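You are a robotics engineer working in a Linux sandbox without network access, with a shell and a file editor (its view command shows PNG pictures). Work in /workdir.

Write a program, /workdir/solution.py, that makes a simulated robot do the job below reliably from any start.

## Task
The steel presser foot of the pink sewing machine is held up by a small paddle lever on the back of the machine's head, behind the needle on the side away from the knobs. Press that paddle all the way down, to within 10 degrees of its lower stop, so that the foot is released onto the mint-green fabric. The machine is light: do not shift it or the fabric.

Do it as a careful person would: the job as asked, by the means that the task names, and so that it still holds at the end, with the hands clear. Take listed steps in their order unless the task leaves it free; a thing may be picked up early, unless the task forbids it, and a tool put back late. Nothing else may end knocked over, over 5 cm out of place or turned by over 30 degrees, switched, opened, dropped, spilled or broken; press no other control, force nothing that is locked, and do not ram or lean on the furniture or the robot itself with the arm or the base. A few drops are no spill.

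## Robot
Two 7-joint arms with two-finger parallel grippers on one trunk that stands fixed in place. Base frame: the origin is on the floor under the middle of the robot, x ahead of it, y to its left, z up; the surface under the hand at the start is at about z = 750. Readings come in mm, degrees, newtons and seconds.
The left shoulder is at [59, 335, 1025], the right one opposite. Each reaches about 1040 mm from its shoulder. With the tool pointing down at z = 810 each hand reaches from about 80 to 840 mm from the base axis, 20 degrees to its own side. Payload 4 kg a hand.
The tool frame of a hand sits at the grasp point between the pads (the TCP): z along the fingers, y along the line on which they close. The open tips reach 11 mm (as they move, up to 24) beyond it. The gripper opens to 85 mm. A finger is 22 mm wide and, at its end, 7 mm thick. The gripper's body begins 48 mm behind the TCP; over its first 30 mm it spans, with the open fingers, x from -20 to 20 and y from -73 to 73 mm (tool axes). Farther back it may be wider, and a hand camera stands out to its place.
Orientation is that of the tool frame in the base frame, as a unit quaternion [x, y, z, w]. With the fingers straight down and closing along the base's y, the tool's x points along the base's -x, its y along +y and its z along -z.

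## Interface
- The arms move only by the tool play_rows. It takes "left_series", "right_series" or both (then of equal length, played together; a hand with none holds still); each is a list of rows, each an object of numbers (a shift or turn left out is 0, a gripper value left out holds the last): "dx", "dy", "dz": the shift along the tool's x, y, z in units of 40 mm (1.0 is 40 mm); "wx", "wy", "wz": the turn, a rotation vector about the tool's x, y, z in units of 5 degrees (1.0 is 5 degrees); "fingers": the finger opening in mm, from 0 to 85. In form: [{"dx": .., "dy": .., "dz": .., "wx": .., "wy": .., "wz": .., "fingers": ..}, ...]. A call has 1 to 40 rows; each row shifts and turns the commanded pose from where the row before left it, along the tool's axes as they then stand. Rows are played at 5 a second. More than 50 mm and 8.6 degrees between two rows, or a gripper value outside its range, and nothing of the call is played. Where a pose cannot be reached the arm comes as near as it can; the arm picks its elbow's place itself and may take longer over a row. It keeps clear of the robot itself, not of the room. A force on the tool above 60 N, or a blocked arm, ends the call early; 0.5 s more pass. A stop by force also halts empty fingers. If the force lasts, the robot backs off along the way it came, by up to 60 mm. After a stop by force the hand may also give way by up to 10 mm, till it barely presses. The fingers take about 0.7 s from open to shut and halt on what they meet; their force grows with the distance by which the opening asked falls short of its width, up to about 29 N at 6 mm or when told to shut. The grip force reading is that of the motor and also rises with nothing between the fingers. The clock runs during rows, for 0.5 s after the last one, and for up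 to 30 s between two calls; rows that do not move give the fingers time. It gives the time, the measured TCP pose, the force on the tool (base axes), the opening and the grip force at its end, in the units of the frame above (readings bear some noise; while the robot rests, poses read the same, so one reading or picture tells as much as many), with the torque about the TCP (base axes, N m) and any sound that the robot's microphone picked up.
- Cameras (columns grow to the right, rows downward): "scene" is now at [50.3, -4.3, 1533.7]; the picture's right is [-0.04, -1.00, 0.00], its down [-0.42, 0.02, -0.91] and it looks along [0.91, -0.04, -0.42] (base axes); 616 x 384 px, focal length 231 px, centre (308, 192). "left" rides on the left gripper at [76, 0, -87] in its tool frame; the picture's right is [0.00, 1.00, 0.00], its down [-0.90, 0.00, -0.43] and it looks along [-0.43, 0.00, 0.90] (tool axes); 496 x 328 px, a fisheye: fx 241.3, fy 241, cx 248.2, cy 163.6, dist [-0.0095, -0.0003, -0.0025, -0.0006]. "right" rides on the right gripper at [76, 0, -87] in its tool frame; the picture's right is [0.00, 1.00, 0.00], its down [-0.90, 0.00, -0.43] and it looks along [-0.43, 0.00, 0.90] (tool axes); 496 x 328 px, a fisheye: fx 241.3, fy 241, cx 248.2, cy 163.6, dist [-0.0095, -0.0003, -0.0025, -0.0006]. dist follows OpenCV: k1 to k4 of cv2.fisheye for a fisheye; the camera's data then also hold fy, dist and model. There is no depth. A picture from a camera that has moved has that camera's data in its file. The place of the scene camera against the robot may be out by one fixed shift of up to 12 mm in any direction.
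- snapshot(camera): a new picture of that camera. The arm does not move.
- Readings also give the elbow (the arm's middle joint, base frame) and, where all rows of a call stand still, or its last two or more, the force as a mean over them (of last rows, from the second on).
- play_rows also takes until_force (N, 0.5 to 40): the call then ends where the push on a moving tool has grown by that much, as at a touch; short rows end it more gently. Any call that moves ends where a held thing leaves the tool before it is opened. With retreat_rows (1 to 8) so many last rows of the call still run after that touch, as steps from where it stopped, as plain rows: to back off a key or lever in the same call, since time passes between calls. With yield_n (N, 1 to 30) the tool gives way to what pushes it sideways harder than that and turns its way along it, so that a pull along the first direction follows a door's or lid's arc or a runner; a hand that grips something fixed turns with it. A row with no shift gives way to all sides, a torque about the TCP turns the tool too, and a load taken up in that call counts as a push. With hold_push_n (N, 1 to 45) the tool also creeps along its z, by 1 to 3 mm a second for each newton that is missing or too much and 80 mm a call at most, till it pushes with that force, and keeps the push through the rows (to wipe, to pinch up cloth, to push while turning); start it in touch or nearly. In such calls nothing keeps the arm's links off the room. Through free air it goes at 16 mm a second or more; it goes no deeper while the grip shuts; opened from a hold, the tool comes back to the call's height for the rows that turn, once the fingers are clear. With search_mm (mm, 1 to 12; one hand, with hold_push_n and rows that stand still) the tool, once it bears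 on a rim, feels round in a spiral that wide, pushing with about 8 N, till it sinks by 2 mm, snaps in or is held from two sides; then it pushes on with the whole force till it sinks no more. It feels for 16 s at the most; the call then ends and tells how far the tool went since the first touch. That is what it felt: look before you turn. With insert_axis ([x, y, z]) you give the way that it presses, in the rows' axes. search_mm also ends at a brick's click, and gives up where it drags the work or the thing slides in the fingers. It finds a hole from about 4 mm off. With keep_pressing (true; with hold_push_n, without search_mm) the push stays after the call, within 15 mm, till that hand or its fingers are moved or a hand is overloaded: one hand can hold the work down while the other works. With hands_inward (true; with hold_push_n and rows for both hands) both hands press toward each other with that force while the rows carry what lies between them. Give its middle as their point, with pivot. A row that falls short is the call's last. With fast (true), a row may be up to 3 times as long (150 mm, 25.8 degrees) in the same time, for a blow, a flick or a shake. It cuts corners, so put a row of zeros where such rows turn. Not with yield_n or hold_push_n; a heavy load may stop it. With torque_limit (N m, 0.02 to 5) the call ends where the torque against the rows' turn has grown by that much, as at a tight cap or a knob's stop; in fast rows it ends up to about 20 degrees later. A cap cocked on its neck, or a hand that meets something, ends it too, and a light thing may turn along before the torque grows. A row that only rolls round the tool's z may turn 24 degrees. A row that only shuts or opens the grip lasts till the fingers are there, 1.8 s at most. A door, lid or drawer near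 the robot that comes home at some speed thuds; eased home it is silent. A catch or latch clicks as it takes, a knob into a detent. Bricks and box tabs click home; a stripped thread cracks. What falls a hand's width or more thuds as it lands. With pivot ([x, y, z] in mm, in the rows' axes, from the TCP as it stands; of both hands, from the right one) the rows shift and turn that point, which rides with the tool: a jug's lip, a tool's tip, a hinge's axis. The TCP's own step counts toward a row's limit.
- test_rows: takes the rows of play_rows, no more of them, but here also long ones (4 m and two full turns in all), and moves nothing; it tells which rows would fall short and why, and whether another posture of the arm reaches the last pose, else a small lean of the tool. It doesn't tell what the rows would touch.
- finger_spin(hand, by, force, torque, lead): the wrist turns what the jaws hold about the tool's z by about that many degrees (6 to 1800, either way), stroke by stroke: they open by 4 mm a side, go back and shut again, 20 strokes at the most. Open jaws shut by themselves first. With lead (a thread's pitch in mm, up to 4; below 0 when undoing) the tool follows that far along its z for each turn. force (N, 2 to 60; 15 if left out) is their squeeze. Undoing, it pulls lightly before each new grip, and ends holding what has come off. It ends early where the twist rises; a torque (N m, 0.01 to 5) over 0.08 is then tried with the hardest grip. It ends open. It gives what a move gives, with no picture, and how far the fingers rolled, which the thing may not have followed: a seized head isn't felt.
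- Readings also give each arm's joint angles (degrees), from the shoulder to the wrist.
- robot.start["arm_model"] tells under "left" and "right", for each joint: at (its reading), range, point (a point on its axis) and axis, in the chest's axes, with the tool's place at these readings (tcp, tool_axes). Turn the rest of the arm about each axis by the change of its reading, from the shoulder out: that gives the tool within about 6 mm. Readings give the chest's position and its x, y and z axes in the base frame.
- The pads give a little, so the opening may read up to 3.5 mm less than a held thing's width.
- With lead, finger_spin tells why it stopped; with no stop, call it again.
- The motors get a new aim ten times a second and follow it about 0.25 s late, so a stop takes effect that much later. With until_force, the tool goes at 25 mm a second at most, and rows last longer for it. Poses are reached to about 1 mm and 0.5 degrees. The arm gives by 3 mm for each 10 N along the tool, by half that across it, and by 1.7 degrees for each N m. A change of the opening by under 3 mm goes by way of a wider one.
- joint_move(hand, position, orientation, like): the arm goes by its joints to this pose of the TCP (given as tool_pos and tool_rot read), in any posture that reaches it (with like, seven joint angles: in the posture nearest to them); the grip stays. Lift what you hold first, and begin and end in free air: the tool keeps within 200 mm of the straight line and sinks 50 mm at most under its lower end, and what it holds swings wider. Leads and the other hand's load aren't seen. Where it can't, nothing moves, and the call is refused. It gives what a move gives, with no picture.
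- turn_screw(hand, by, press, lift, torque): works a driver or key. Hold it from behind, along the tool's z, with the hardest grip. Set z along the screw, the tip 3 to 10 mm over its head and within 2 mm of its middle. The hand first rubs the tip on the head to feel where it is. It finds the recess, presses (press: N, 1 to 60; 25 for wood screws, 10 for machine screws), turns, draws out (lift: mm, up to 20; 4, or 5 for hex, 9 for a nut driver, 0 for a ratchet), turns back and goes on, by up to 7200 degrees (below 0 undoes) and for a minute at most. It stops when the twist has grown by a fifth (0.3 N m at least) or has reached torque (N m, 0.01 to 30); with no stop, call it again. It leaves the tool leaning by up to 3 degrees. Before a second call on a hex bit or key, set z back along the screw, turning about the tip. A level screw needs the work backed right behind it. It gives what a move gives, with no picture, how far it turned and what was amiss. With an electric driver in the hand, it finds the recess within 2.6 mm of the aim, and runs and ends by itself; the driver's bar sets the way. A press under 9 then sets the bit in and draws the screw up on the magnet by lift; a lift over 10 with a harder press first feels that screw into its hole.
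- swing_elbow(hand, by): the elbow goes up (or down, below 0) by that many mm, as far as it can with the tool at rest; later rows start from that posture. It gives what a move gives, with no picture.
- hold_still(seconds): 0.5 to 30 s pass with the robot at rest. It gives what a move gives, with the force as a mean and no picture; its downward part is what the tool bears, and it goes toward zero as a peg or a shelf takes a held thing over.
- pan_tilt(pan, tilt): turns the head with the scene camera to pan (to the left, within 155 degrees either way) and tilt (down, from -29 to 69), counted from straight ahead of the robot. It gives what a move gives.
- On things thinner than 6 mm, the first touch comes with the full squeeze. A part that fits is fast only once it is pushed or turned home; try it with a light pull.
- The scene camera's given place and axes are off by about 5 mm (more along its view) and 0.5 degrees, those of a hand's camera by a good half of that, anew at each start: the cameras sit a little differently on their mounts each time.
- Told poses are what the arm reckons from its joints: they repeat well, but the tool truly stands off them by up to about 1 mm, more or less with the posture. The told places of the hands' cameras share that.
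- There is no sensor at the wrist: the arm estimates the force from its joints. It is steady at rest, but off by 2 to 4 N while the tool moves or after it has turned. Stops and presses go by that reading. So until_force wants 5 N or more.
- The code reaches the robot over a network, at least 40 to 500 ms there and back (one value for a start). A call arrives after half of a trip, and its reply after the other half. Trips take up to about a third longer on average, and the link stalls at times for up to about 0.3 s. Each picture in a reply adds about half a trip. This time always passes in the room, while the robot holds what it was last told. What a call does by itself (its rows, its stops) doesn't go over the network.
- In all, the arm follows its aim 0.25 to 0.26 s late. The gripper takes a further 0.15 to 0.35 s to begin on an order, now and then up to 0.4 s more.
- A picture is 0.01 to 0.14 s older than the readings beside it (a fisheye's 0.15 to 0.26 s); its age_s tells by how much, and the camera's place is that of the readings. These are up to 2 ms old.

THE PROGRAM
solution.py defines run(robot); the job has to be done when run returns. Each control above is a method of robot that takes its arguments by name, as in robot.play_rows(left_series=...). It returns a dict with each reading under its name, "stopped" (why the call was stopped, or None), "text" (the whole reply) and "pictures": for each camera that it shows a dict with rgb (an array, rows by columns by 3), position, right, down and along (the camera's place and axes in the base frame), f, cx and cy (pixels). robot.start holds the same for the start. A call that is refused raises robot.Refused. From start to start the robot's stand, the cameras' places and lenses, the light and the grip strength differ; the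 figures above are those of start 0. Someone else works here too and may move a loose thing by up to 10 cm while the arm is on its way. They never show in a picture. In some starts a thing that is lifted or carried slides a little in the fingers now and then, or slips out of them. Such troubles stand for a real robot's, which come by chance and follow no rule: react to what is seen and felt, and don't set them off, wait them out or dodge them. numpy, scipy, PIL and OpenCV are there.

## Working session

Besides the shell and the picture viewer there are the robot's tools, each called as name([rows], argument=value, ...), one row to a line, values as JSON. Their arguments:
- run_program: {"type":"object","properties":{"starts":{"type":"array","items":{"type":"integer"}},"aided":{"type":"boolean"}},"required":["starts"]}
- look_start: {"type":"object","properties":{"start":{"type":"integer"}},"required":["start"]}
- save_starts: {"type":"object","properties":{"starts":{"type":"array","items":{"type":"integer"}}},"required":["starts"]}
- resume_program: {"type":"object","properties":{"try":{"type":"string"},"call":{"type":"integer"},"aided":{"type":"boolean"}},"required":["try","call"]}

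Start 0 reads:
time_s: 0.0
left_tool_pos: [481.5, 252.0, 1035.8]
left_tool_rot: [0.0, 1.0, 0.0, 0.0]
left_ft_force: [0.0, 0.0, 0.0]
left_moment: [0.0, 0.0, 0.0]
left_opening: 85.2
left_grasp_force: 0.1
left_joint angles: [-7.4, 19.2, -24.6, 87.1, 8.1, 75.5, 161.9]
left_elbow: [194.0, 353.0, 1422.9]
right_tool_pos: [440.0, -133.9, 1056.7]
right_tool_rot: [0.001, 1.0, 0.001, 0.001]
right_ft_force: [0.0, 0.0, 0.0]
right_moment: [0.0, 0.0, 0.0]
right_opening: 85.2
right_grasp_force: 0.1
right_joint angles: [0.4, 20.5, -38.4, 84.0, 12.7, 79.7, 140.7]
right_elbow: [203.8, -336.0, 1420.0]
chest position: [-0.0, -0.0, 1024.9]
chest axes: [[1.0, -0.0002, 0.0], [0.0002, 1.0, 0.0], [0.0, 0.0, 1.0]]
head pan, tilt: [-2.3, 24.6]
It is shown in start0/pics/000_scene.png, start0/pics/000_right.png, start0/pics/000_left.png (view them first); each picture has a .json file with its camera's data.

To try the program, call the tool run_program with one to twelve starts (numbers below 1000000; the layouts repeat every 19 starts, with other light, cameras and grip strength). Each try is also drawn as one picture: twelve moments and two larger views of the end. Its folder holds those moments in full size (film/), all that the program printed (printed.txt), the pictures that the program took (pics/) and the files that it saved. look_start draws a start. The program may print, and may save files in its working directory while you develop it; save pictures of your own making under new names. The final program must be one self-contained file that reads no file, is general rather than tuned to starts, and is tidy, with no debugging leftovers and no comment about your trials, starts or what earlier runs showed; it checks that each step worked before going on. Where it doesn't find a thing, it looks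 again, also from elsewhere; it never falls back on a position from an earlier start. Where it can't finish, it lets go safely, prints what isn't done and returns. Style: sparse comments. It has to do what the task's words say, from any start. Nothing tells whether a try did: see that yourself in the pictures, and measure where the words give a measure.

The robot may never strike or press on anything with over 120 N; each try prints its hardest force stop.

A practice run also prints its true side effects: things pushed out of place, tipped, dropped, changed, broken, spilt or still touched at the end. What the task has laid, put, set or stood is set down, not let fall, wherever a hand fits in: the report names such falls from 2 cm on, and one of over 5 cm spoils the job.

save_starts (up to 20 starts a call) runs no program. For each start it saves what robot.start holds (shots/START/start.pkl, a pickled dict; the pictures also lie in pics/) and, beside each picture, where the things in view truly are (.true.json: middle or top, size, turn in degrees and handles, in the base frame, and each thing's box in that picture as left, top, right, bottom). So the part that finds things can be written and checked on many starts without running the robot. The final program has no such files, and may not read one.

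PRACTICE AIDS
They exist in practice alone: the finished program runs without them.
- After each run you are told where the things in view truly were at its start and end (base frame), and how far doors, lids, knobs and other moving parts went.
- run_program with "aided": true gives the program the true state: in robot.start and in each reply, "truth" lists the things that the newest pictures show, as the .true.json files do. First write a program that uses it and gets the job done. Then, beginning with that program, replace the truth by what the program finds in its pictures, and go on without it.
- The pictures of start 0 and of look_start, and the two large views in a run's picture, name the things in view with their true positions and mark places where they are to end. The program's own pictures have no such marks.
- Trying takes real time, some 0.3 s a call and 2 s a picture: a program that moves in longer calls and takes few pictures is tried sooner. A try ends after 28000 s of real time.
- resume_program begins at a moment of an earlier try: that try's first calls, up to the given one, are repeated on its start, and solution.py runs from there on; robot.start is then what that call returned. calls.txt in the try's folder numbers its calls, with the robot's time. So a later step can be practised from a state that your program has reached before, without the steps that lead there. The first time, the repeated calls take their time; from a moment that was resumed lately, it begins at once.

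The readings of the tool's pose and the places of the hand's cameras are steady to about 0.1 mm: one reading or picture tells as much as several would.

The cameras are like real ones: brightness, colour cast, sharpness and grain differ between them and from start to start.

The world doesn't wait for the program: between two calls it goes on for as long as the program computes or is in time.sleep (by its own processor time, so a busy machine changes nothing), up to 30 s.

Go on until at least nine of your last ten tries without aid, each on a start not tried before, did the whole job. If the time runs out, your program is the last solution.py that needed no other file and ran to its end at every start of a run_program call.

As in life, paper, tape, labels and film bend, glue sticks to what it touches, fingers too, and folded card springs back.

```bash
cd /workdir; ls -laR . | head -50; cat start0/pics/*.json
```

```text
.:
total 16
drwxr-xr-x  4 agent agent 4096 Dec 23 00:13 .
drwxr-xr-x 22 root  root  4096 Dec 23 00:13 ..
drwxr-xr-x  2 agent agent 4096 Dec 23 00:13 pics
drwxr-xr-x  3 agent agent 4096 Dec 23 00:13 start0

./pics:
total 8
drwxr-xr-x 2 agent agent 4096 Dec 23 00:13 .
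drwxr-xr-x 4 agent agent 4096 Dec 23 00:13 ..

./start0:
total 12
drwxr-xr-x 3 agent agent 4096 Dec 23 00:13 .
drwxr-xr-x 4 agent agent 4096 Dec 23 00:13 ..
drwxr-xr-x 2 agent agent 4096 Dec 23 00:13 pics

./start0/pics:
total 784
drwxr-xr-x 2 agent agent   4096 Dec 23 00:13 .
drwxr-xr-x 3 agent agent   4096 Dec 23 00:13 ..
-rw-r--r-- 1 agent agent    273 Jan  1  1970 000_left.json
-rw-r--r-- 1 agent agent 242094 Jan  1  1970 000_left.png
-rw-r--r-- 1 agent agent    273 Jan  1  1970 000_right.json
-rw-r--r-- 1 agent agent 230800 Jan  1  1970 000_right.png
-rw-r--r-- 1 agent agent    193 Jan  1  1970 000_scene.json
-rw-r--r-- 1 agent agent 302327 Jan  1  1970 000_scene.png
{"position": [405.3, 252.1, 1122.3], "right": [-0.0006, 1.0, -0.002], "down": [0.9018, 0.0014, 0.4321], "along": [0.4321, -0.0015, -0.9018], "f": 241.3, "cx": 248.2, "cy": 163.6, "fy": 241.0, "dist": [-0.0095, -0.0003, -0.0025, -0.0006], "model": "fisheye", "age_s": 0.229}{"position": [363.2, -134.1, 1142.4], "right": [0.0005, 1.0, 0.0009], "down": [0.9014, -0.0008, 0.4331], "along": [0.4331, 0.0006, -0.9014], "f": 241.3, "cx": 248.2, "cy": 163.6, "fy": 241.0, "dist": [-0.0095, -0.0003, -0.0025, -0.0006], "model": "fisheye", "age_s": 0.249}{"position": [50.3, -4.3, 1533.7], "right": [-0.041, -0.9992, 0.0], "down": [-0.4153, 0.017, -0.9095], "along": [0.9087, -0.0373, -0.4157], "f": 231.3, "cx": 308.0, "cy": 192.0, "age_s": 0.116}
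```

View /workdir/start0/pics/000_scene.png

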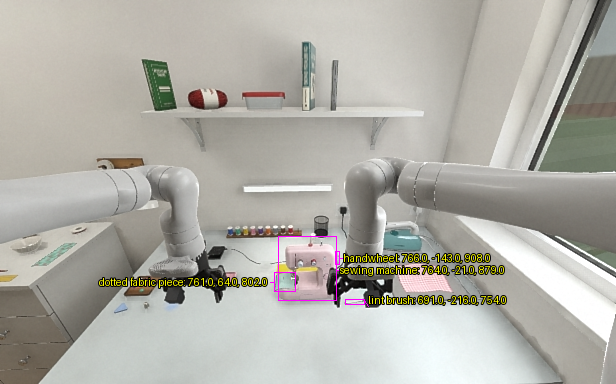

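View /workdir/start0/pics/000_right.png

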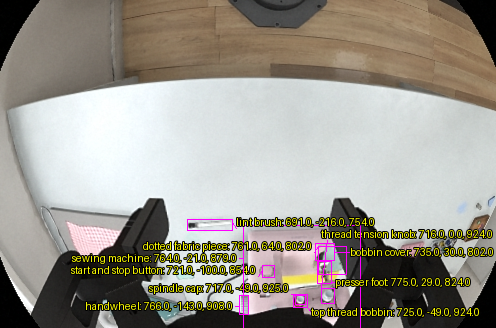

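View /workdir/start0/pics/000_left.png

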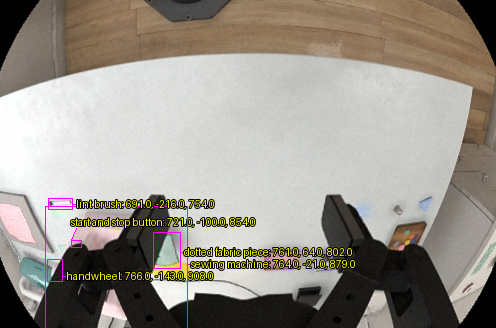

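save_starts(starts=[0,1,2,3,4,5,6,7,8,9,10,11,12,13,14,15,16,17,18])

```text
shots/0: start.pkl, pics/000_scene.true.json, pics/000_right.true.json, pics/000_left.true.json
shots/1: start.pkl, pics/000_scene.true.json, pics/000_right.true.json, pics/000_left.true.json
shots/2: start.pkl, pics/000_scene.true.json, pics/000_right.true.json, pics/000_left.true.json
shots/3: start.pkl, pics/000_scene.true.json, pics/000_right.true.json, pics/000_left.true.json
shots/4: start.pkl, pics/000_scene.true.json, pics/000_right.true.json, pics/000_left.true.json
shots/5: start.pkl, pics/000_scene.true.json, pics/000_right.true.json, pics/000_left.true.json
shots/6: start.pkl, pics/000_scene.true.json, pics/000_right.true.json, pics/000_left.true.json
shots/7: start.pkl, pics/000_scene.true.json, pics/000_right.true.json, pics/000_left.true.json
shots/8: start.pkl, pics/000_scene.true.json, pics/000_right.true.json, pics/000_left.true.json
shots/9: start.pkl, pics/000_scene.true.json, pics/000_right.true.json, pics/000_left.true.json
shots/10: start.pkl, pics/000_scene.true.json, pics/000_right.true.json, pics/000_left.true.json
shots/11: start.pkl, pics/000_scene.true.json, pics/000_right.true.json, pics/000_left.true.json
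shots/12: start.pkl, pics/000_scene.true.json, pics/000_right.true.json, pics/000_left.true.json
shots/13: start.pkl, pics/000_scene.true.json, pics/000_right.true.json, pics/000_left.true.json
shots/14: start.pkl, pics/000_scene.true.json, pics/000_right.true.json, pics/000_left.true.json
shots/15: start.pkl, pics/000_scene.true.json, pics/000_right.true.json, pics/000_left.true.json
shots/16: start.pkl, pics/000_scene.true.json, pics/000_right.true.json, pics/000_left.true.json
shots/17: start.pkl, pics/000_scene.true.json, pics/000_right.true.json, pics/000_left.true.json
shots/18: start.pkl, pics/000_scene.true.json, pics/000_right.true.json, pics/000_left.true.json
```

```bash
cd /workdir; ls -R shots | head -30; cat shots/0/pics/*true.json; nproc; free -g; python3 -c "import cv2,scipy,numpy;print(cv2.__version__,scipy.__version__,numpy.__version__)"; pip list 2>/dev/null
```

```text
shots:
0
1
10
11
12
13
14
15
16
17
18
2
3
4
5
6
7
8
9

shots/0:
pics
start.pkl

shots/0/pics:
000_left.json
000_left.png
000_left.true.json
000_right.json
{"time_s": 0.0, "things": [{"name": "spindle cap", "centre": [717.0, -49.0, 925.0], "size": [14.0, 14.0, 4.0], "yaw": -90.0, "tilt": 80, "foot_top_z": [918.0, 933.0]}, {"name": "top thread bobbin", "centre": [725.0, -49.0, 924.0], "size": [20.0, 20.0, 11.0], "yaw": -90.0, "tilt": 80, "foot_top_z": [912.0, 935.0]}, {"name": "thread tension knob", "centre": [716.0, 0.0, 924.0], "handles": [[717.0, 0.0, 923.0]], "moves": "turns", "axis": [0.99, 0.0, -0.17], "pivot": [735.0, 0.0, 920.0], "now": 135.0, "shut_open": [0.0, 270.0]}, {"name": "start and stop button", "centre": [721.0, -100.0, 854.0], "handles": [[718.0, -100.0, 855.0]], "moves": "slides", "axis": [0.99, 0.0, -0.17], "now": -0.0, "shut_open": [0.0, 2.0], "box": [71, 240, 81,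 247]}, {"name": "handwheel", "centre": [766.0, -143.0, 908.0], "handles": [[766.0, -143.0, 908.0]], "moves": "turns", "axis": [0.0, -1.0, 0.0], "pivot": [766.0, -135.0, 908.0], "now": 0.0, "shut_open": [0.0, 360.0], "box": [47, 259, 62, 281]}, {"name": "sewing machine", "centre": [764.0, -21.0, 879.0], "size": [228.0, 115.0, 258.0], "yaw": -90.0, "tilt": 0, "foot_top_z": [750.0, 1008.0], "box": [45, 206, 187, 331]}, {"name": "lint brush", "centre": [691.0, -216.0, 754.0], "size": [92.0, 12.0, 8.0], "yaw": -82.0, "tilt": 0, "foot_top_z": [750.0, 758.0], "box": [48, 198, 72, 209]}, {"name": "dotted fabric piece", "centre": [761.0, 64.0, 802.0], "corners": [[805.0, 23.0, 804.0], [805.0, 104.0, 790.0], [717.0, 104.0, 792.0], [717.0, 23.0, 804.0]], "top_z": 808.0, "own_corners": [[717.0, 104.0, 792.0], [717.0, 23.0, 804.0], [805.0, 23.0, 804.0], [805.0, 104.0, 790.0]], "lies_open": 0.96, "box": [153, 232, 180, 268]}, {"name": "bobbin cover", "centre": [735.0, 30.0, 802.0], "handles": [[715.0, 30.0, 802.0]], "moves": "slides", "axis": [-1.0, 0.0, 0.0], "now": 0.0, "shut_open": [0.0, 34.0]}, {"name": "presser foot", "centre": [775.0, 29.0, 824.0], "moves": "slides", "axis": [0.0, 0.0, 1.0], "now": 4.5, "shut_open": [0.0, 7.0]}]}{"time_s": 0.0, "things": [{"name": "spindle cap", "centre": [717.0, -49.0, 925.0], "size": [14.0, 14.0, 4.0], "yaw": -90.0, "tilt": 80, "foot_top_z": [918.0, 933.0], "box": [295, 295, 305, 304]}, {"name": "top thread bobbin", "centre": [725.0, -49.0, 924.0], "size": [20.0, 20.0, 11.0], "yaw": -90.0, "tilt": 80, "foot_top_z": [912.0, 935.0], "box": [293, 294, 307, 307]}, {"name": "thread tension knob", "centre": [716.0, 0.0, 924.0], "handles": [[717.0, 0.0, 923.0]], "moves": "turns", "axis": [0.99, 0.0, -0.17], "pivot": [735.0, 0.0, 920.0], "now": 135.0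, "shut_open": [0.0, 270.0], "box": [321, 288, 334, 303]}, {"name": "start and stop button", "centre": [721.0, -100.0, 854.0], "handles": [[718.0, -100.0, 855.0]], "moves": "slides", "axis": [0.99, 0.0, -0.17], "now": -0.0, "shut_open": [0.0, 2.0], "box": [262, 265, 274, 277]}, {"name": "handwheel", "centre": [766.0, -143.0, 908.0], "handles": [[766.0, -143.0, 908.0]], "moves": "turns", "axis": [0.0, -1.0, 0.0], "pivot": [766.0, -135.0, 908.0], "now": 0.0, "shut_open": [0.0, 360.0], "box": [239, 295, 248, 314]}, {"name": "sewing machine", "centre": [764.0, -21.0, 879.0], "size": [228.0, 115.0, 258.0], "yaw": -90.0, "tilt": 0, "foot_top_z": [750.0, 1008.0], "box": [243, 225, 360, 331]}, {"name": "lint brush", "centre": [691.0, -216.0, 754.0], "size": [92.0, 12.0, 8.0], "yaw": -82.0, "tilt": 0, "foot_top_z": [750.0, 758.0], "box": [187, 219, 232, 230]}, {"name": "dotted fabric piece", "centre": [761.0, 64.0, 802.0], "corners": [[805.0, 23.0, 804.0], [805.0, 104.0, 790.0], [717.0, 104.0, 792.0], [717.0, 23.0, 804.0]], "top_z": 808.0, "own_corners": [[717.0, 104.0, 792.0], [717.0, 23.0, 804.0], [805.0, 23.0, 804.0], [805.0, 104.0, 790.0]], "lies_open": 0.96, "box": [318, 246, 346, 274]}, {"name": "bobbin cover", "centre": [735.0, 30.0, 802.0], "handles": [[715.0, 30.0, 802.0]], "moves": "slides", "axis": [-1.0, 0.0, 0.0], "now": 0.0, "shut_open": [0.0, 34.0], "box": [315, 243, 334, 260]}, {"name": "presser foot", "centre": [775.0, 29.0, 824.0], "moves": "slides", "axis": [0.0, 0.0, 1.0], "now": 4.5, "shut_open": [0.0, 7.0], "box": [317, 261, 331, 283]}]}{"time_s": 0.0, "things": [{"name": "spindle cap", "centre": [717.0, -49.0, 925.0], "size": [14.0, 14.0, 4.0], "yaw": -90.0, "tilt": 80, "foot_top_z": [918.0, 933.0]}, {"name": "top thread bobbin", "centre": [725.0, -49.0, 924.0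], "size": [20.0, 20.0, 11.0], "yaw": -90.0, "tilt": 80, "foot_top_z": [912.0, 935.0]}, {"name": "thread tension knob", "centre": [716.0, 0.0, 924.0], "handles": [[717.0, 0.0, 923.0]], "moves": "turns", "axis": [0.99, 0.0, -0.17], "pivot": [735.0, 0.0, 920.0], "now": 135.0, "shut_open": [0.0, 270.0]}, {"name": "start and stop button", "centre": [721.0, -100.0, 854.0], "handles": [[718.0, -100.0, 855.0]], "moves": "slides", "axis": [0.99, 0.0, -0.17], "now": -0.0, "shut_open": [0.0, 2.0]}, {"name": "handwheel", "centre": [766.0, -143.0, 908.0], "handles": [[766.0, -143.0, 908.0]], "moves": "turns", "axis": [0.0, -1.0, 0.0], "pivot": [766.0, -135.0, 908.0], "now": 0.0, "shut_open": [0.0, 360.0], "box": [335, 251, 339, 264]}, {"name": "sewing machine", "centre": [764.0, -21.0, 879.0], "size": [228.0, 115.0, 258.0], "yaw": -90.0, "tilt": 0, "foot_top_z": [750.0, 1008.0], "box": [278, 236, 336, 300]}, {"name": "lint brush", "centre": [691.0, -216.0, 754.0], "size": [92.0, 12.0, 8.0], "yaw": -82.0, "tilt": 0, "foot_top_z": [750.0, 758.0], "box": [345, 299, 364, 304]}, {"name": "dotted fabric piece", "centre": [761.0, 64.0, 802.0], "corners": [[805.0, 23.0, 804.0], [805.0, 104.0, 790.0], [717.0, 104.0, 792.0], [717.0, 23.0, 804.0]], "top_z": 808.0, "own_corners": [[717.0, 104.0, 792.0], [717.0, 23.0, 804.0], [805.0, 23.0, 804.0], [805.0, 104.0, 790.0]], "lies_open": 0.96, "box": [274, 272, 295, 291]}, {"name": "bobbin cover", "centre": [735.0, 30.0, 802.0], "handles": [[715.0, 30.0, 802.0]], "moves": "slides", "axis": [-1.0, 0.0, 0.0], "now": 0.0, "shut_open": [0.0, 34.0]}, {"name": "presser foot", "centre": [775.0, 29.0, 824.0], "moves": "slides", "axis": [0.0, 0.0, 1.0], "now": 4.5, "shut_open": [0.0, 7.0]}]}2
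               total        used        free      shared  buff/cache   available
Mem:               3           0           3           0           0           3
Swap:              0           0           0
4.12.0 1.16.1 2.3.5
```

```bash
cd /workdir; cat > a.py <<'E'
import pickle,json,numpy as np
from PIL import Image
ims=[]
for s in range(19):
    d=pickle.load(open(f'shots/{s}/start.pkl','rb'))
    if s==0:
        for k,v in d.items():
            if k!='pictures': print(k,v)
        print({k:v for k,v in d['pictures']['left'].items() if k!='rgb'})
    t=json.load(open(f'shots/{s}/pics/000_scene.true.json'))['things']
    T={x['name']:x for x in t}
    m=T['sewing machine']
    print(s,m['centre'],m['size'],m['yaw'],m['foot_top_z'],T['presser foot']['centre'],T['presser foot']['now'],d['left_tool_pos'],d['right_tool_pos'],d['head pan, tilt'],d['chest position'],[n for n in T if n not in('spindle cap','top thread bobbin','thread tension knob','start and stop button','handwheel','sewing machine','bobbin cover','presser foot')])
    ims.append(d['pictures']['scene']['rgb'])
ims.append(ims[0]*0)
for k in range(2):
  Image.fromarray(np.vstack([np.hstack(ims[k*9+i*3:k*9+i*3+3]) for i in range(3)])).save(f'pics/all{k}.png')
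E
python3 a.py
```

```text
stopped None
text time_s: 0.0
left_tool_pos: [481.5, 252.0, 1035.8]
left_tool_rot: [0.0, 1.0, 0.0, 0.0]
left_ft_force: [0.0, 0.0, 0.0]
left_moment: [0.0, 0.0, 0.0]
left_opening: 85.2
left_grasp_force: 0.1
left_joint angles: [-7.4, 19.2, -24.6, 87.1, 8.1, 75.5, 161.9]
left_elbow: [194.0, 353.0, 1422.9]
right_tool_pos: [440.0, -133.9, 1056.7]
right_tool_rot: [0.001, 1.0, 0.001, 0.001]
right_ft_force: [0.0, 0.0, 0.0]
right_moment: [0.0, 0.0, 0.0]
right_opening: 85.2
right_grasp_force: 0.1
right_joint angles: [0.4, 20.5, -38.4, 84.0, 12.7, 79.7, 140.7]
right_elbow: [203.8, -336.0, 1420.0]
chest position: [-0.0, -0.0, 1024.9]
chest axes: [[1.0, -0.0002, 0.0], [0.0002, 1.0, 0.0], [0.0, 0.0, 1.0]]
head pan, tilt: [-2.3, 24.6]
time_s 0.0
left_tool_pos [481.5, 252.0, 1035.8]
left_tool_rot [0.0, 1.0, 0.0, 0.0]
left_ft_force [0.0, 0.0, 0.0]
left_moment [0.0, 0.0, 0.0]
left_opening 85.2
left_grasp_force 0.1
left_joint angles [-7.4, 19.2, -24.6, 87.1, 8.1, 75.5, 161.9]
left_elbow [194.0, 353.0, 1422.9]
right_tool_pos [440.0, -133.9, 1056.7]
right_tool_rot [0.001, 1.0, 0.001, 0.001]
right_ft_force [0.0, 0.0, 0.0]
right_moment [0.0, 0.0, 0.0]
right_opening 85.2
right_grasp_force 0.1
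right_joint angles [0.4, 20.5, -38.4, 84.0, 12.7, 79.7, 140.7]
right_elbow [203.8, -336.0, 1420.0]
chest position [-0.0, -0.0, 1024.9]
chest axes [[1.0, -0.0002, 0.0], [0.0002, 1.0, 0.0], [0.0, 0.0, 1.0]]
head pan, tilt [-2.3, 24.6]
arm_model {'left': {'at': [-7.38, 19.16, -24.63, 87.1, 8.11, 75.47, 161.94], 'range': [[-175.0, 175.0], [-126.0, 126.0], [-175.0, 175.0], [2.0, 145.0], [-175.0, 175.0], [-117.0, 117.0], [-175.0, 175.0]], 'point': [[60.0, 330.0, -128.4], [59.3, 335.3, 0.0], [127.0, 350.5, 198.7], [193.7, 353.3, 398.3], [383.8, 284.6, 347.1], [481.2, 252.6, 320.6], [481.3, 252.4, 153.1]], 'axis': [[0.0, 0.0, -1.0], [-0.1284, 0.9917, 0.0], [0.3254, 0.0421, 0.9446], [0.2737, 0.952, -0.1368], [0.9204, -0.3005, -0.2502], [0.3104, 0.9506, -0.0001], [0.0006, -0.0003, -1.0]], 'slides': [False, False, False, False, False, False, False], 'tcp': [481.3, 252.3, 11.1], 'tool_axes': [[-1.0, 0.0003, -0.0006], [0.0003, 1.0, -0.0003], [0.0006, -0.0003, -1.0]]}, 'right': {'at': [0.38, 20.53, -38.43, 84.03, 12.74, 79.71, 140.68], 'range': [[-175.0, 175.0], [-126.0, 126.0], [-175.0, 175.0], [2.0, 145.0], [-175.0, 175.0], [-117.0, 117.0], [-175.0, 175.0]], 'point': [[60.0, -330.0, -128.4], [60.0, -335.4, 0.0], [133.9, -341.3, 197.0], [203.9, -335.8, 395.4], [359.0, -200.9, 360.2], [439.6, -134.7, 341.5], [439.7, -134.2, 174.1]], 'axis': [[0.0, 0.0, 1.0], [-0.0066, 1.0, 0.0], [-0.3507, -0.0023, -0.9365], [-0.5873, 0.7794, 0.218], [-0.7619, -0.6233, 0.1758], [-0.6331, 0.7741, 0.0009], [-0.0016, -0.0025, 1.0]], 'slides': [False, False, False, False, False, False, False], 'tcp': [440.0, -133.8, 32.0], 'tool_axes': [[-1.0, 0.0008, -0.0016], [0.0008, 1.0, 0.0025], [0.0016, 0.0025, -1.0]]}}
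{'position': array([ 405.3,  252.1, 1122.3]), 'right': array([-6.e-04,  1.e+00, -2.e-03]), 'down': array([0.9018, 0.0014, 0.4321]), 'along': array([ 0.4321, -0.0015, -0.9018]), 'f': 241.3, 'cx': 248.2, 'cy': 163.6, 'fy': 241.0, 'dist': array([-0.0095, -0.0003, -0.0025, -0.0006]), 'model': 'fisheye', 'age_s': 0.229}
0 [764.0, -21.0, 879.0] [228.0, 115.0, 258.0] -90.0 [750.0, 1008.0] [775.0, 29.0, 824.0] 4.5 [481.5, 252.0, 1035.8] [440.0, -133.9, 1056.7] [-2.3, 24.6] [-0.0, -0.0, 1024.9] ['lint brush', 'dotted fabric piece']
1 [714.0, -21.0, 879.0] [228.0, 115.0, 258.0] -90.0 [750.0, 1008.0] [725.0, 29.0, 824.0] 4.5 [487.8, 239.8, 1035.4] [425.6, -173.7, 1089.4] [6.6, 38.1] [-0.2, 0.0, 1025.1] ['sewing light button', 'speed switch', 'bobbin winder spindle', 'dotted fabric piece', 'lint brush', 'pin dish', 'empty bobbin']
2 [764.0, -71.0, 879.0] [228.0, 115.0, 258.0] -90.0 [750.0, 1008.0] [775.0, -21.0, 824.0] 4.5 [415.3, 197.8, 1073.1] [471.0, -271.0, 1036.8] [10.5, 48.4] [0.0, -0.1, 1024.7] ['lint brush']
3 [764.0, -21.0, 879.0] [228.0, 115.0, 258.0] -90.0 [750.0, 1008.0] [775.0, 29.0, 824.0] 4.5 [509.1, 190.9, 1041.3] [438.5, -137.1, 1075.9] [-0.4, 46.8] [-0.0, -0.2, 1024.8] ['sewing light button', 'dotted fabric piece', 'lint brush']
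4 [714.0, -21.0, 879.0] [228.0, 115.0, 258.0] -90.0 [750.0, 1008.0] [725.0, 29.0, 824.0] 4.5 [510.8, 185.6, 1042.0] [493.3, -227.7, 1022.5] [24.2, 35.2] [-0.0, 0.0, 1024.8] ['speed switch', 'lint brush', 'needle bar', 'dotted fabric piece', 'pin dish', 'fabric offcut']
5 [764.0, -71.0, 879.0] [228.0, 115.0, 258.0] -90.0 [750.0, 1008.0] [775.0, -21.0, 824.0] 4.5 [430.4, 160.6, 1087.8] [501.8, -208.9, 1056.0] [12.1, 45.7] [0.1, -0.2, 1024.9] ['sewing light button', 'lint brush', 'dotted fabric piece']Traceback (most recent call last):
  File "/workdir/a.py", line 12, in <module>
    m=T['sewing machine']
      ~^^^^^^^^^^^^^^^^^^
KeyError: 'sewing machine'
```

View /workdir/pics/all0.png

```text
The path /workdir/pics/all0.png does not exist. Please provide a valid path.
```

View /workdir/pics/all1.png

```text
The path /workdir/pics/all1.png does not exist. Please provide a valid path.
```

```bash
cd /workdir; cat > a.py <<'E'
import pickle,json,numpy as np
from PIL import Image
ims=[]
seen={}
for s in range(19):
    d=pickle.load(open(f'shots/{s}/start.pkl','rb'))
    t=json.load(open(f'shots/{s}/pics/000_scene.true.json'))['things']
    T={x['name']:x for x in t}
    m=T.get('sewing machine',{})
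    for n in T:
        if n not in seen: seen[n]=(s,m.get('centre'),T[n])
    print(s,m.get('centre'),m.get('size'),m.get('yaw'),m.get('foot_top_z'),T.get('presser foot',{}).get('centre'),d['left_tool_pos'],d['right_tool_pos'],d['head pan, tilt'],d['chest position'],[n for n in T if n not in('spindle cap','top thread bobbin','thread tension knob','start and stop button','handwheel','sewing machine','bobbin cover','presser foot')])
    ims.append(d['pictures']['scene']['rgb'])
for n in seen: print(seen[n])
for k in range(2):
  Image.fromarray(np.vstack([np.hstack(ims[1+k*9+i*3:1+k*9+i*3+3]) for i in range(3)])).save(f'pics/all{k}.png')
E
python3 a.py
```

```text
0 [764.0, -21.0, 879.0] [228.0, 115.0, 258.0] -90.0 [750.0, 1008.0] [775.0, 29.0, 824.0] [481.5, 252.0, 1035.8] [440.0, -133.9, 1056.7] [-2.3, 24.6] [-0.0, -0.0, 1024.9] ['lint brush', 'dotted fabric piece']
1 [714.0, -21.0, 879.0] [228.0, 115.0, 258.0] -90.0 [750.0, 1008.0] [725.0, 29.0, 824.0] [487.8, 239.8, 1035.4] [425.6, -173.7, 1089.4] [6.6, 38.1] [-0.2, 0.0, 1025.1] ['sewing light button', 'speed switch', 'bobbin winder spindle', 'dotted fabric piece', 'lint brush', 'pin dish', 'empty bobbin']
2 [764.0, -71.0, 879.0] [228.0, 115.0, 258.0] -90.0 [750.0, 1008.0] [775.0, -21.0, 824.0] [415.3, 197.8, 1073.1] [471.0, -271.0, 1036.8] [10.5, 48.4] [0.0, -0.1, 1024.7] ['lint brush']
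3 [764.0, -21.0, 879.0] [228.0, 115.0, 258.0] -90.0 [750.0, 1008.0] [775.0, 29.0, 824.0] [509.1, 190.9, 1041.3] [438.5, -137.1, 1075.9] [-0.4, 46.8] [-0.0, -0.2, 1024.8] ['sewing light button', 'dotted fabric piece', 'lint brush']
4 [714.0, -21.0, 879.0] [228.0, 115.0, 258.0] -90.0 [750.0, 1008.0] [725.0, 29.0, 824.0] [510.8, 185.6, 1042.0] [493.3, -227.7, 1022.5] [24.2, 35.2] [-0.0, 0.0, 1024.8] ['speed switch', 'lint brush', 'needle bar', 'dotted fabric piece', 'pin dish', 'fabric offcut']
5 [764.0, -71.0, 879.0] [228.0, 115.0, 258.0] -90.0 [750.0, 1008.0] [775.0, -21.0, 824.0] [430.4, 160.6, 1087.8] [501.8, -208.9, 1056.0] [12.1, 45.7] [0.1, -0.2, 1024.9] ['sewing light button', 'lint brush', 'dotted fabric piece']
6 None None None None [775.0, 29.0, 824.0] [478.3, 257.8, 1068.4] [413.4, -202.7, 1094.2] [1.8, 49.3] [-0.1, -0.1, 1024.7] ['bobbin winder spindle', 'dotted fabric piece', 'lint brush']
7 [714.0, -21.0, 879.0] [228.0, 115.0, 258.0] -90.0 [750.0, 1008.0] [725.0, 29.0, 824.0] [497.6, 219.7, 1009.4] [502.2, -207.8, 1023.3] [-0.6, 36.7] [0.1, 0.1, 1024.7] ['sewing light button', 'speed switch', 'lint brush', 'needle bar', 'dotted fabric piece', 'floral fabric piece', 'pin dish', 'fabric offcut', 'empty bobbin']
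8 [764.0, -71.0, 879.0] [228.0, 115.0, 258.0] -90.0 [750.0, 1008.0] [775.0, -21.0, 824.0] [519.5, 162.1, 1036.0] [489.6, -236.9, 1007.3] [-22.7, 54.0] [-0.0, 0.0, 1024.8] ['lint brush', 'dotted fabric piece', 'pin dish']
9 [764.0, -21.0, 879.0] [228.0, 115.0, 258.0] -90.0 [750.0, 1008.0] [775.0, 29.0, 824.0] [509.2, 190.6, 1011.2] [412.3, -203.4, 1095.4] [18.3, 27.5] [-0.1, 0.0, 1024.8] ['dotted fabric piece', 'pin dish', 'lint brush']
10 [714.0, -21.0, 879.0] [228.0, 115.0, 258.0] -90.0 [750.0, 1008.0] [725.0, 29.0, 824.0] [469.6, 275.3, 1030.8] [487.2, -241.2, 1050.6] [8.2, 28.6] [0.1, -0.1, 1024.8] ['sewing light button', 'speed switch', 'bobbin winder spindle', 'lint brush', 'needle bar', 'dotted fabric piece', 'pin dish', 'empty bobbin']
11 [664.0, -71.0, 879.0] [228.0, 115.0, 258.0] -90.0 [750.0, 1008.0] [675.0, -21.0, 824.0] [431.8, 157.9, 1097.2] [486.1, -243.4, 1031.4] [0.1, 32.5] [0.0, -0.0, 1024.8] ['sewing light button', 'lint brush', 'needle bar', 'dotted fabric piece', 'fabric offcut']
12 [764.0, -21.0, 879.0] [228.0, 115.0, 258.0] -90.0 [750.0, 1008.0] [775.0, 29.0, 824.0] [425.0, 175.8, 1108.2] [516.7, -168.8, 1039.6] [-2.6, 33.5] [0.1, 0.1, 1024.7] ['sewing light button', 'lint brush', 'dotted fabric piece']
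13 [714.0, -21.0, 879.0] [228.0, 115.0, 258.0] -90.0 [750.0, 1008.0] [725.0, 29.0, 824.0] [489.9, 235.0, 1072.1] [492.8, -230.3, 1065.1] [-1.8, 51.1] [0.0, 0.0, 1024.8] ['sewing light button', 'lint brush', 'needle bar', 'dotted fabric piece', 'pin dish']
14 [764.0, -71.0, 879.0] [228.0, 115.0, 258.0] -90.0 [750.0, 1008.0] None [414.0, 200.0, 1092.1] [433.5, -153.8, 1089.6] [5.6, 31.3] [-0.1, 0.0, 1024.7] ['lint brush']
15 [764.0, -71.0, 879.0] [228.0, 115.0, 258.0] -90.0 [750.0, 1008.0] [775.0, -21.0, 824.0] [438.3, 138.6, 1095.5] [486.9, -241.2, 1050.5] [-6.6, 49.8] [0.0, 0.1, 1024.8] ['sewing light button', 'bobbin winder spindle', 'lint brush', 'dotted fabric piece']
16 [664.0, -71.0, 879.0] [228.0, 115.0, 258.0] -90.0 [750.0, 1008.0] [675.0, -21.0, 824.0] [488.1, 238.5, 1029.7] [422.5, -181.4, 1103.8] [8.2, 32.8] [-0.0, -0.1, 1024.8] ['sewing light button', 'bobbin winder spindle', 'speed switch', 'needle bar', 'dotted fabric piece', 'pin dish', 'empty bobbin', 'lint brush']
17 [764.0, -71.0, 879.0] [228.0, 115.0, 258.0] -90.0 [750.0, 1008.0] None [437.7, 140.7, 1096.7] [431.7, -158.5, 1106.6] [-10.0, 46.1] [0.1, -0.1, 1024.8] ['bobbin winder spindle']
18 [664.0, -71.0, 879.0] [228.0, 115.0, 258.0] -90.0 [750.0, 1008.0] [675.0, -21.0, 824.0] [442.6, 124.3, 1058.1] [411.2, -205.8, 1091.3] [14.0, 30.7] [-0.1, 0.0, 1024.7] ['sewing light button', 'bobbin winder spindle', 'dotted fabric piece', 'lint brush', 'pin dish']
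(0, [764.0, -21.0, 879.0], {'name': 'spindle cap', 'centre': [717.0, -49.0, 925.0], 'size': [14.0, 14.0, 4.0], 'yaw': -90.0, 'tilt': 80, 'foot_top_z': [918.0, 933.0]})
(0, [764.0, -21.0, 879.0], {'name': 'top thread bobbin', 'centre': [725.0, -49.0, 924.0], 'size': [20.0, 20.0, 11.0], 'yaw': -90.0, 'tilt': 80, 'foot_top_z': [912.0, 935.0]})
(0, [764.0, -21.0, 879.0], {'name': 'thread tension knob', 'centre': [716.0, 0.0, 924.0], 'handles': [[717.0, 0.0, 923.0]], 'moves': 'turns', 'axis': [0.99, 0.0, -0.17], 'pivot': [735.0, 0.0, 920.0], 'now': 135.0, 'shut_open': [0.0, 270.0]})
(0, [764.0, -21.0, 879.0], {'name': 'start and stop button', 'centre': [721.0, -100.0, 854.0], 'handles': [[718.0, -100.0, 855.0]], 'moves': 'slides', 'axis': [0.99, 0.0, -0.17], 'now': -0.0, 'shut_open': [0.0, 2.0]})
(0, [764.0, -21.0, 879.0], {'name': 'handwheel', 'centre': [766.0, -143.0, 908.0], 'handles': [[766.0, -143.0, 908.0]], 'moves': 'turns', 'axis': [0.0, -1.0, 0.0], 'pivot': [766.0, -135.0, 908.0], 'now': 0.0, 'shut_open': [0.0, 360.0], 'box': [335, 251, 339, 264]})
(0, [764.0, -21.0, 879.0], {'name': 'sewing machine', 'centre': [764.0, -21.0, 879.0], 'size': [228.0, 115.0, 258.0], 'yaw': -90.0, 'tilt': 0, 'foot_top_z': [750.0, 1008.0], 'box': [278, 236, 336, 300]})
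(0, [764.0, -21.0, 879.0], {'name': 'lint brush', 'centre': [691.0, -216.0, 754.0], 'size': [92.0, 12.0, 8.0], 'yaw': -82.0, 'tilt': 0, 'foot_top_z': [750.0, 758.0], 'box': [345, 299, 364, 304]})
(0, [764.0, -21.0, 879.0], {'name': 'dotted fabric piece', 'centre': [761.0, 64.0, 802.0], 'corners': [[805.0, 23.0, 804.0], [805.0, 104.0, 790.0], [717.0, 104.0, 792.0], [717.0, 23.0, 804.0]], 'top_z': 808.0, 'own_corners': [[717.0, 104.0, 792.0], [717.0, 23.0, 804.0], [805.0, 23.0, 804.0], [805.0, 104.0, 790.0]], 'lies_open': 0.96, 'box': [274, 272, 295, 291]})
(0, [764.0, -21.0, 879.0], {'name': 'bobbin cover', 'centre': [735.0, 30.0, 802.0], 'handles': [[715.0, 30.0, 802.0]], 'moves': 'slides', 'axis': [-1.0, 0.0, 0.0], 'now': 0.0, 'shut_open': [0.0, 34.0]})
(0, [764.0, -21.0, 879.0], {'name': 'presser foot', 'centre': [775.0, 29.0, 824.0], 'moves': 'slides', 'axis': [0.0, 0.0, 1.0], 'now': 4.5, 'shut_open': [0.0, 7.0]})
(1, [714.0, -21.0, 879.0], {'name': 'sewing light button', 'centre': [685.0, -92.0, 930.0], 'handles': [[681.0, -92.0, 931.0]], 'moves': 'slides', 'axis': [0.99, 0.0, -0.17], 'now': -0.0, 'shut_open': [0.0, 2.0]})
(1, [714.0, -21.0, 879.0], {'name': 'speed switch', 'centre': [678.0, -101.0, 905.0], 'handles': [[678.0, -101.0, 905.0]], 'moves': 'slides', 'axis': [0.0, -1.0, 0.0], 'now': 0.0, 'shut_open': [0.0, 10.0]})
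(1, [714.0, -21.0, 879.0], {'name': 'bobbin winder spindle', 'centre': [722.0, -82.0, 974.0], 'moves': 'turns', 'axis': [0.0, 0.0, 1.0], 'pivot': [722.0, -82.0, 968.0], 'now': 0.0, 'shut_open': [0.0, 360.0]})
(1, [714.0, -21.0, 879.0], {'name': 'pin dish', 'centre': [780.0, 330.0, 756.0], 'size': [85.0, 60.0, 12.0], 'yaw': -90.0, 'tilt': 0, 'foot_top_z': [750.0, 762.0], 'box': [239, 213, 263, 226]})
(1, [714.0, -21.0, 879.0], {'name': 'empty bobbin', 'centre': [779.0, 440.0, 760.0], 'size': [20.0, 20.0, 11.0], 'yaw': -90.0, 'tilt': 0, 'foot_top_z': [754.0, 765.0]})
(4, [714.0, -21.0, 879.0], {'name': 'needle bar', 'centre': [720.0, 29.0, 854.0], 'moves': 'slides', 'axis': [0.0, 0.0, -1.0], 'now': 0.1, 'shut_open': [0.0, 15.0]})
(4, [714.0, -21.0, 879.0], {'name': 'fabric offcut', 'centre': [825.0, -302.0, 750.0], 'corners': [[851.0, -325.0, 750.0], [839.0, -276.0, 750.0], [798.0, -280.0, 750.0], [811.0, -329.0, 750.0]], 'top_z': 751.0, 'own_corners': [[798.0, -280.0, 750.0], [811.0, -329.0, 750.0], [851.0, -325.0, 750.0], [839.0, -276.0, 750.0]], 'lies_open': 1.0, 'box': [473, 265, 480, 274]})
(7, [714.0, -21.0, 879.0], {'name': 'floral fabric piece', 'centre': [712.0, 65.0, 800.0], 'corners': [[756.0, 24.0, 803.0], [756.0, 104.0, 788.0], [668.0, 104.0, 788.0], [668.0, 24.0, 803.0]], 'top_z': 805.0, 'own_corners': [[668.0, 104.0, 788.0], [668.0, 24.0, 803.0], [756.0, 24.0, 803.0], [756.0, 104.0, 788.0]], 'lies_open': 0.98})
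```

View /workdir/pics/all0.png

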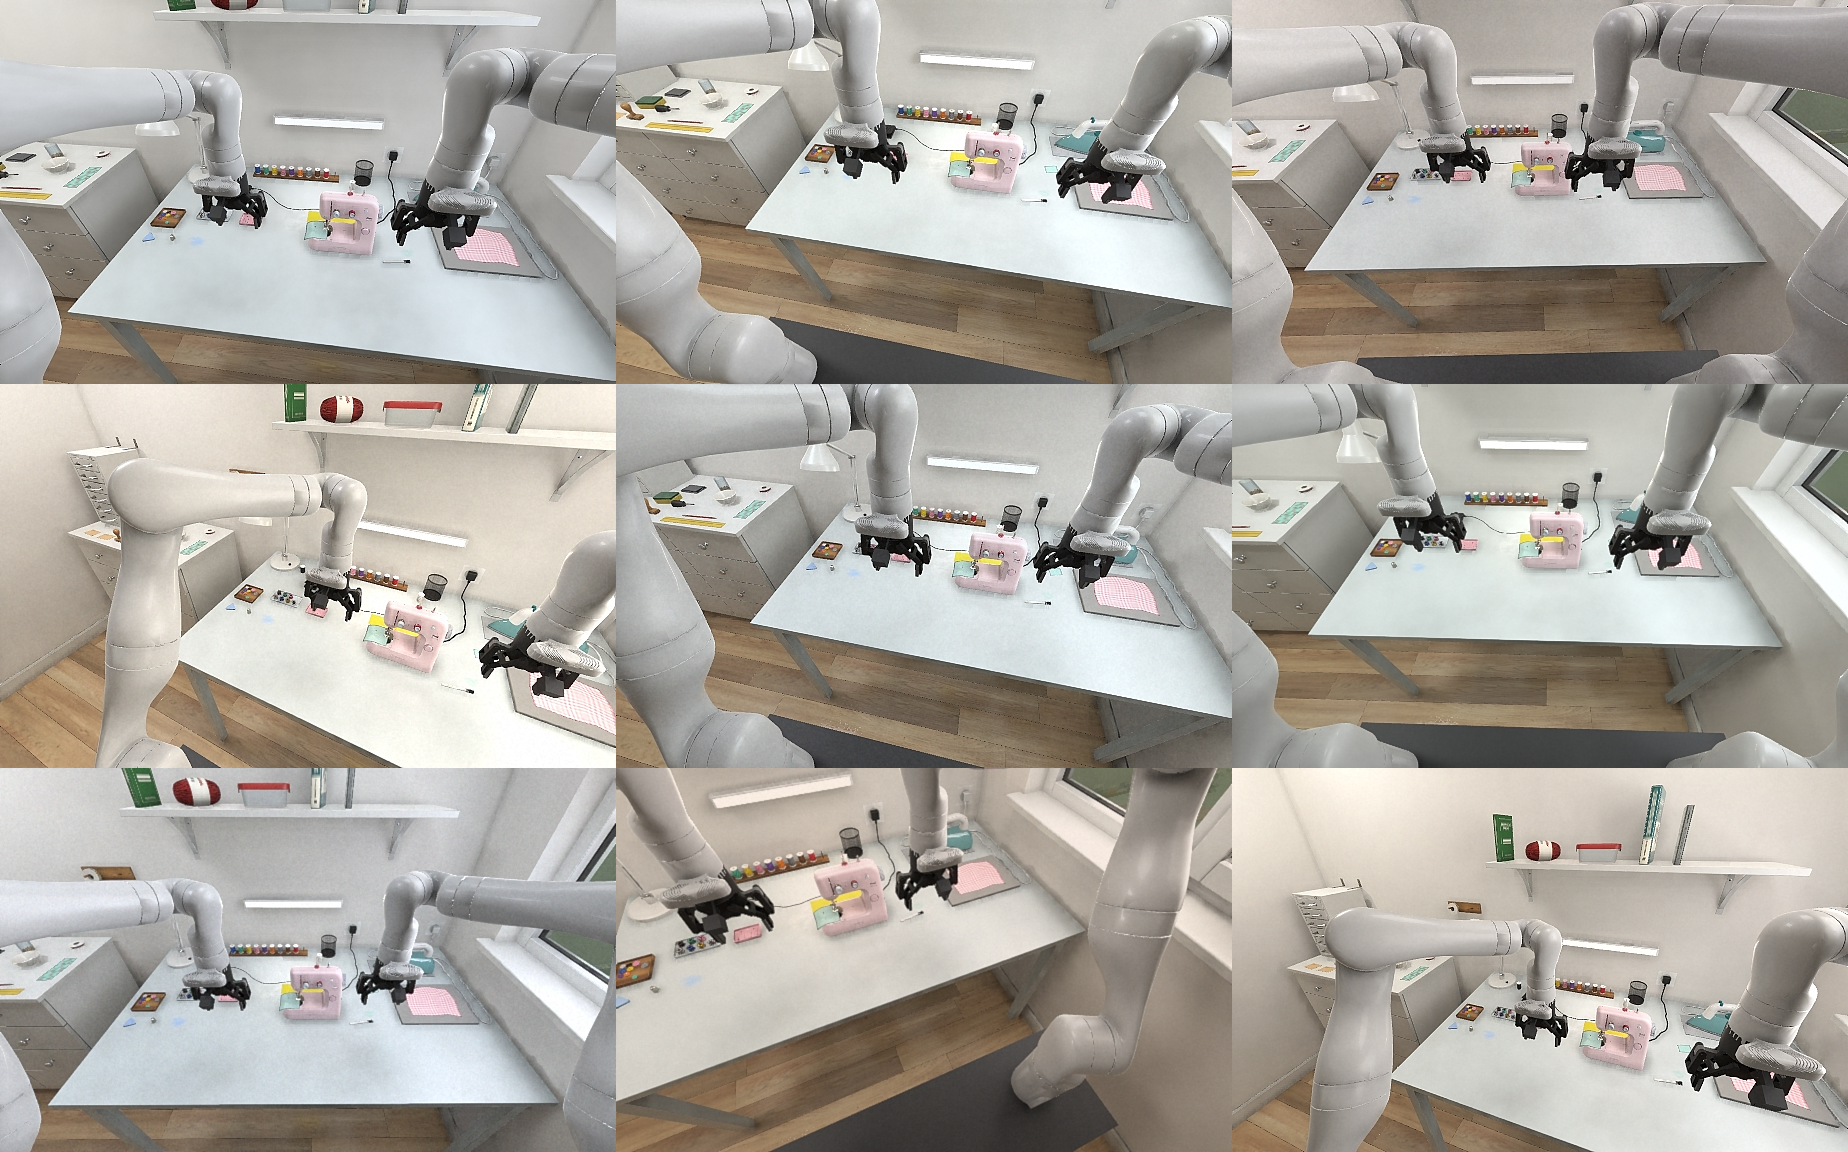

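View /workdir/pics/all1.png

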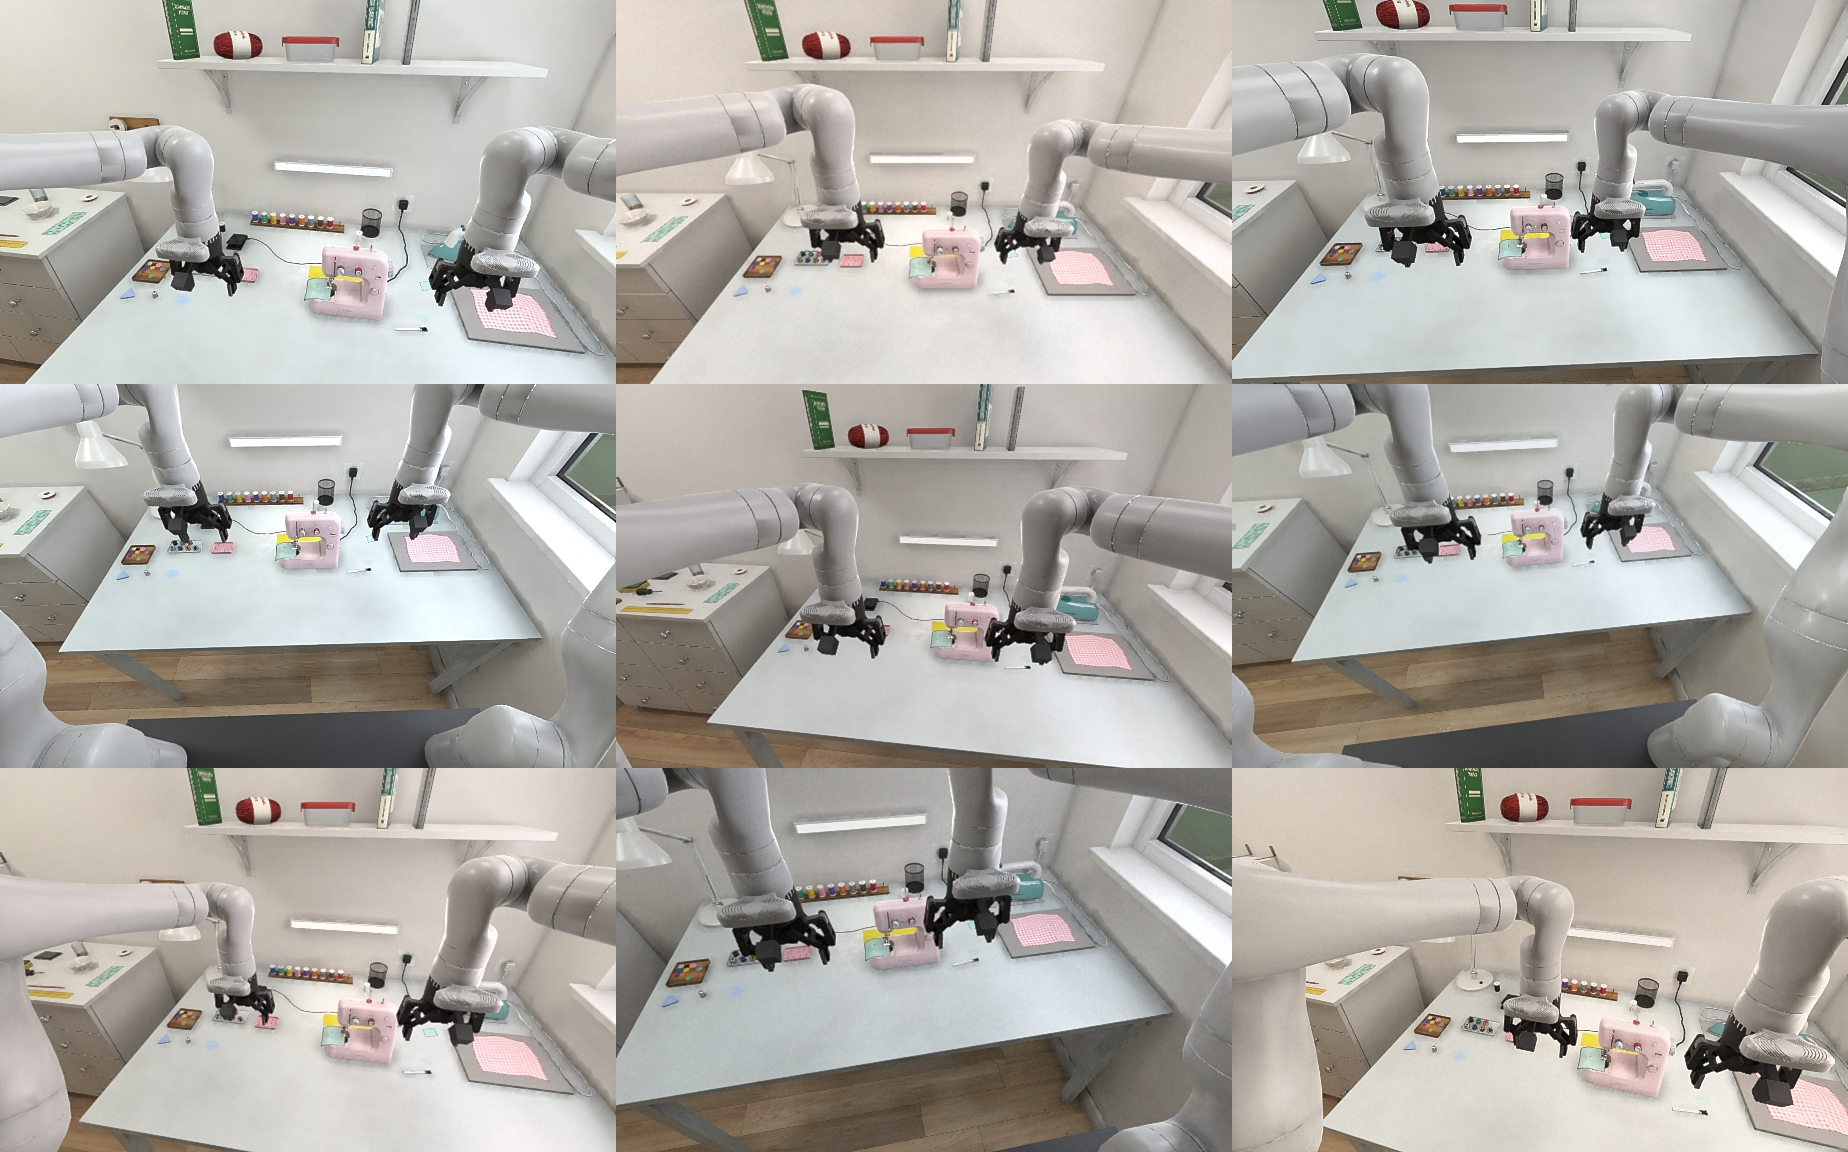

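```bash
cd /workdir; cat > lib.py <<'E'
import numpy as np, pickle
from scipy.spatial.transform import Rotation as Rot

def unit(v):
    v=np.asarray(v,float); return v/np.linalg.norm(v)
def pose(r,h='left'):
    return np.array(r[h+'_tool_pos'],float), Rot.from_quat(r[h+'_tool_rot']).as_matrix()
def rows_to(p0,R0,p1,R1,step=35.,turn=7.,fingers=None):
    rv=Rot.from_matrix(R0.T@R1).as_rotvec()
    n=max(1,int(np.ceil(np.linalg.norm(p1-p0)/step)),int(np.ceil(np.degrees(np.linalg.norm(rv))/turn)))
    rows=[]
    for i in range(n):
        R=R0@Rot.from_rotvec(rv*i/n).as_matrix()
        d=R.T@(p1-p0)/n/40; w=np.degrees(rv)/n/5
        row=dict(zip(('dx','dy','dz','wx','wy','wz'),map(float,[*d,*w])))
        if fingers is not None: row['fingers']=fingers
        rows.append(row)
    return rows
CAM_P=np.array([76.,0,-87]); 
def cam_R():
    a=unit([-0.432,0,0.902]); r=np.array([0,1.,0]); return np.c_[r,np.cross(a,r),a]
def look_pose(eye,target,up=(0,0,1)):
    a=unit(np.array(target,float)-eye); r=unit(np.cross(a,up)); d=np.cross(a,r)
    R=np.c_[r,d,a]@cam_R().T
    return np.array(eye,float)-R@CAM_P,R
class Arm:
    def __init__(s,robot,h='left'):
        s.robot=robot; s.h=h; s.last=robot.start
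    def go(s,p,R,**k):
        p0,R0=pose(s.last,s.h)
        rows=rows_to(p0,R0,np.array(p,float),R,**k)
        for i in range(0,len(rows),40):
            s.last=s.robot.play_rows(**{s.h+'_series':rows[i:i+40]})
            if s.last['stopped']: print('STOP',s.last['stopped']); break
        p1,R1=pose(s.last,s.h)
        print('go',np.round(p),'err',np.round(p1-p,1),round(np.degrees(Rot.from_matrix(R1.T@R).magnitude()),1),s.last[s.h+'_joint angles'],s.last[s.h+'_elbow'],s.last[s.h+'_ft_force'])
        return s.last
E
cat > body.py <<'E'
def run(robot):
    T={t['name']:t for t in robot.start['truth']} if isinstance(robot.start['truth'],list) else robot.start['truth']
    print(type(robot.start['truth']))
    if 'things' in T: T={t['name']:t for t in T['things']}
    f=np.array(T['presser foot']['centre'])
    A=Arm(robot)
    tgt=f+[10,0,50]
    out=[]
    for e in ([-200,200,200],[-50,280,150],[60,260,130],[140,200,150]):
        p,R=look_pose(f+e,tgt)
        r=A.go(p,R)
        if len(out)==0: print(r['text'],list(r['pictures']),list(r))
        r=robot.snapshot(camera='left')
        out.append(r)
    print(r['text']); print(r['truth'])
    pickle.dump(out,open('views.pkl','wb'))
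E
cat lib.py body.py > solution.py
```

```text
(no output)
```

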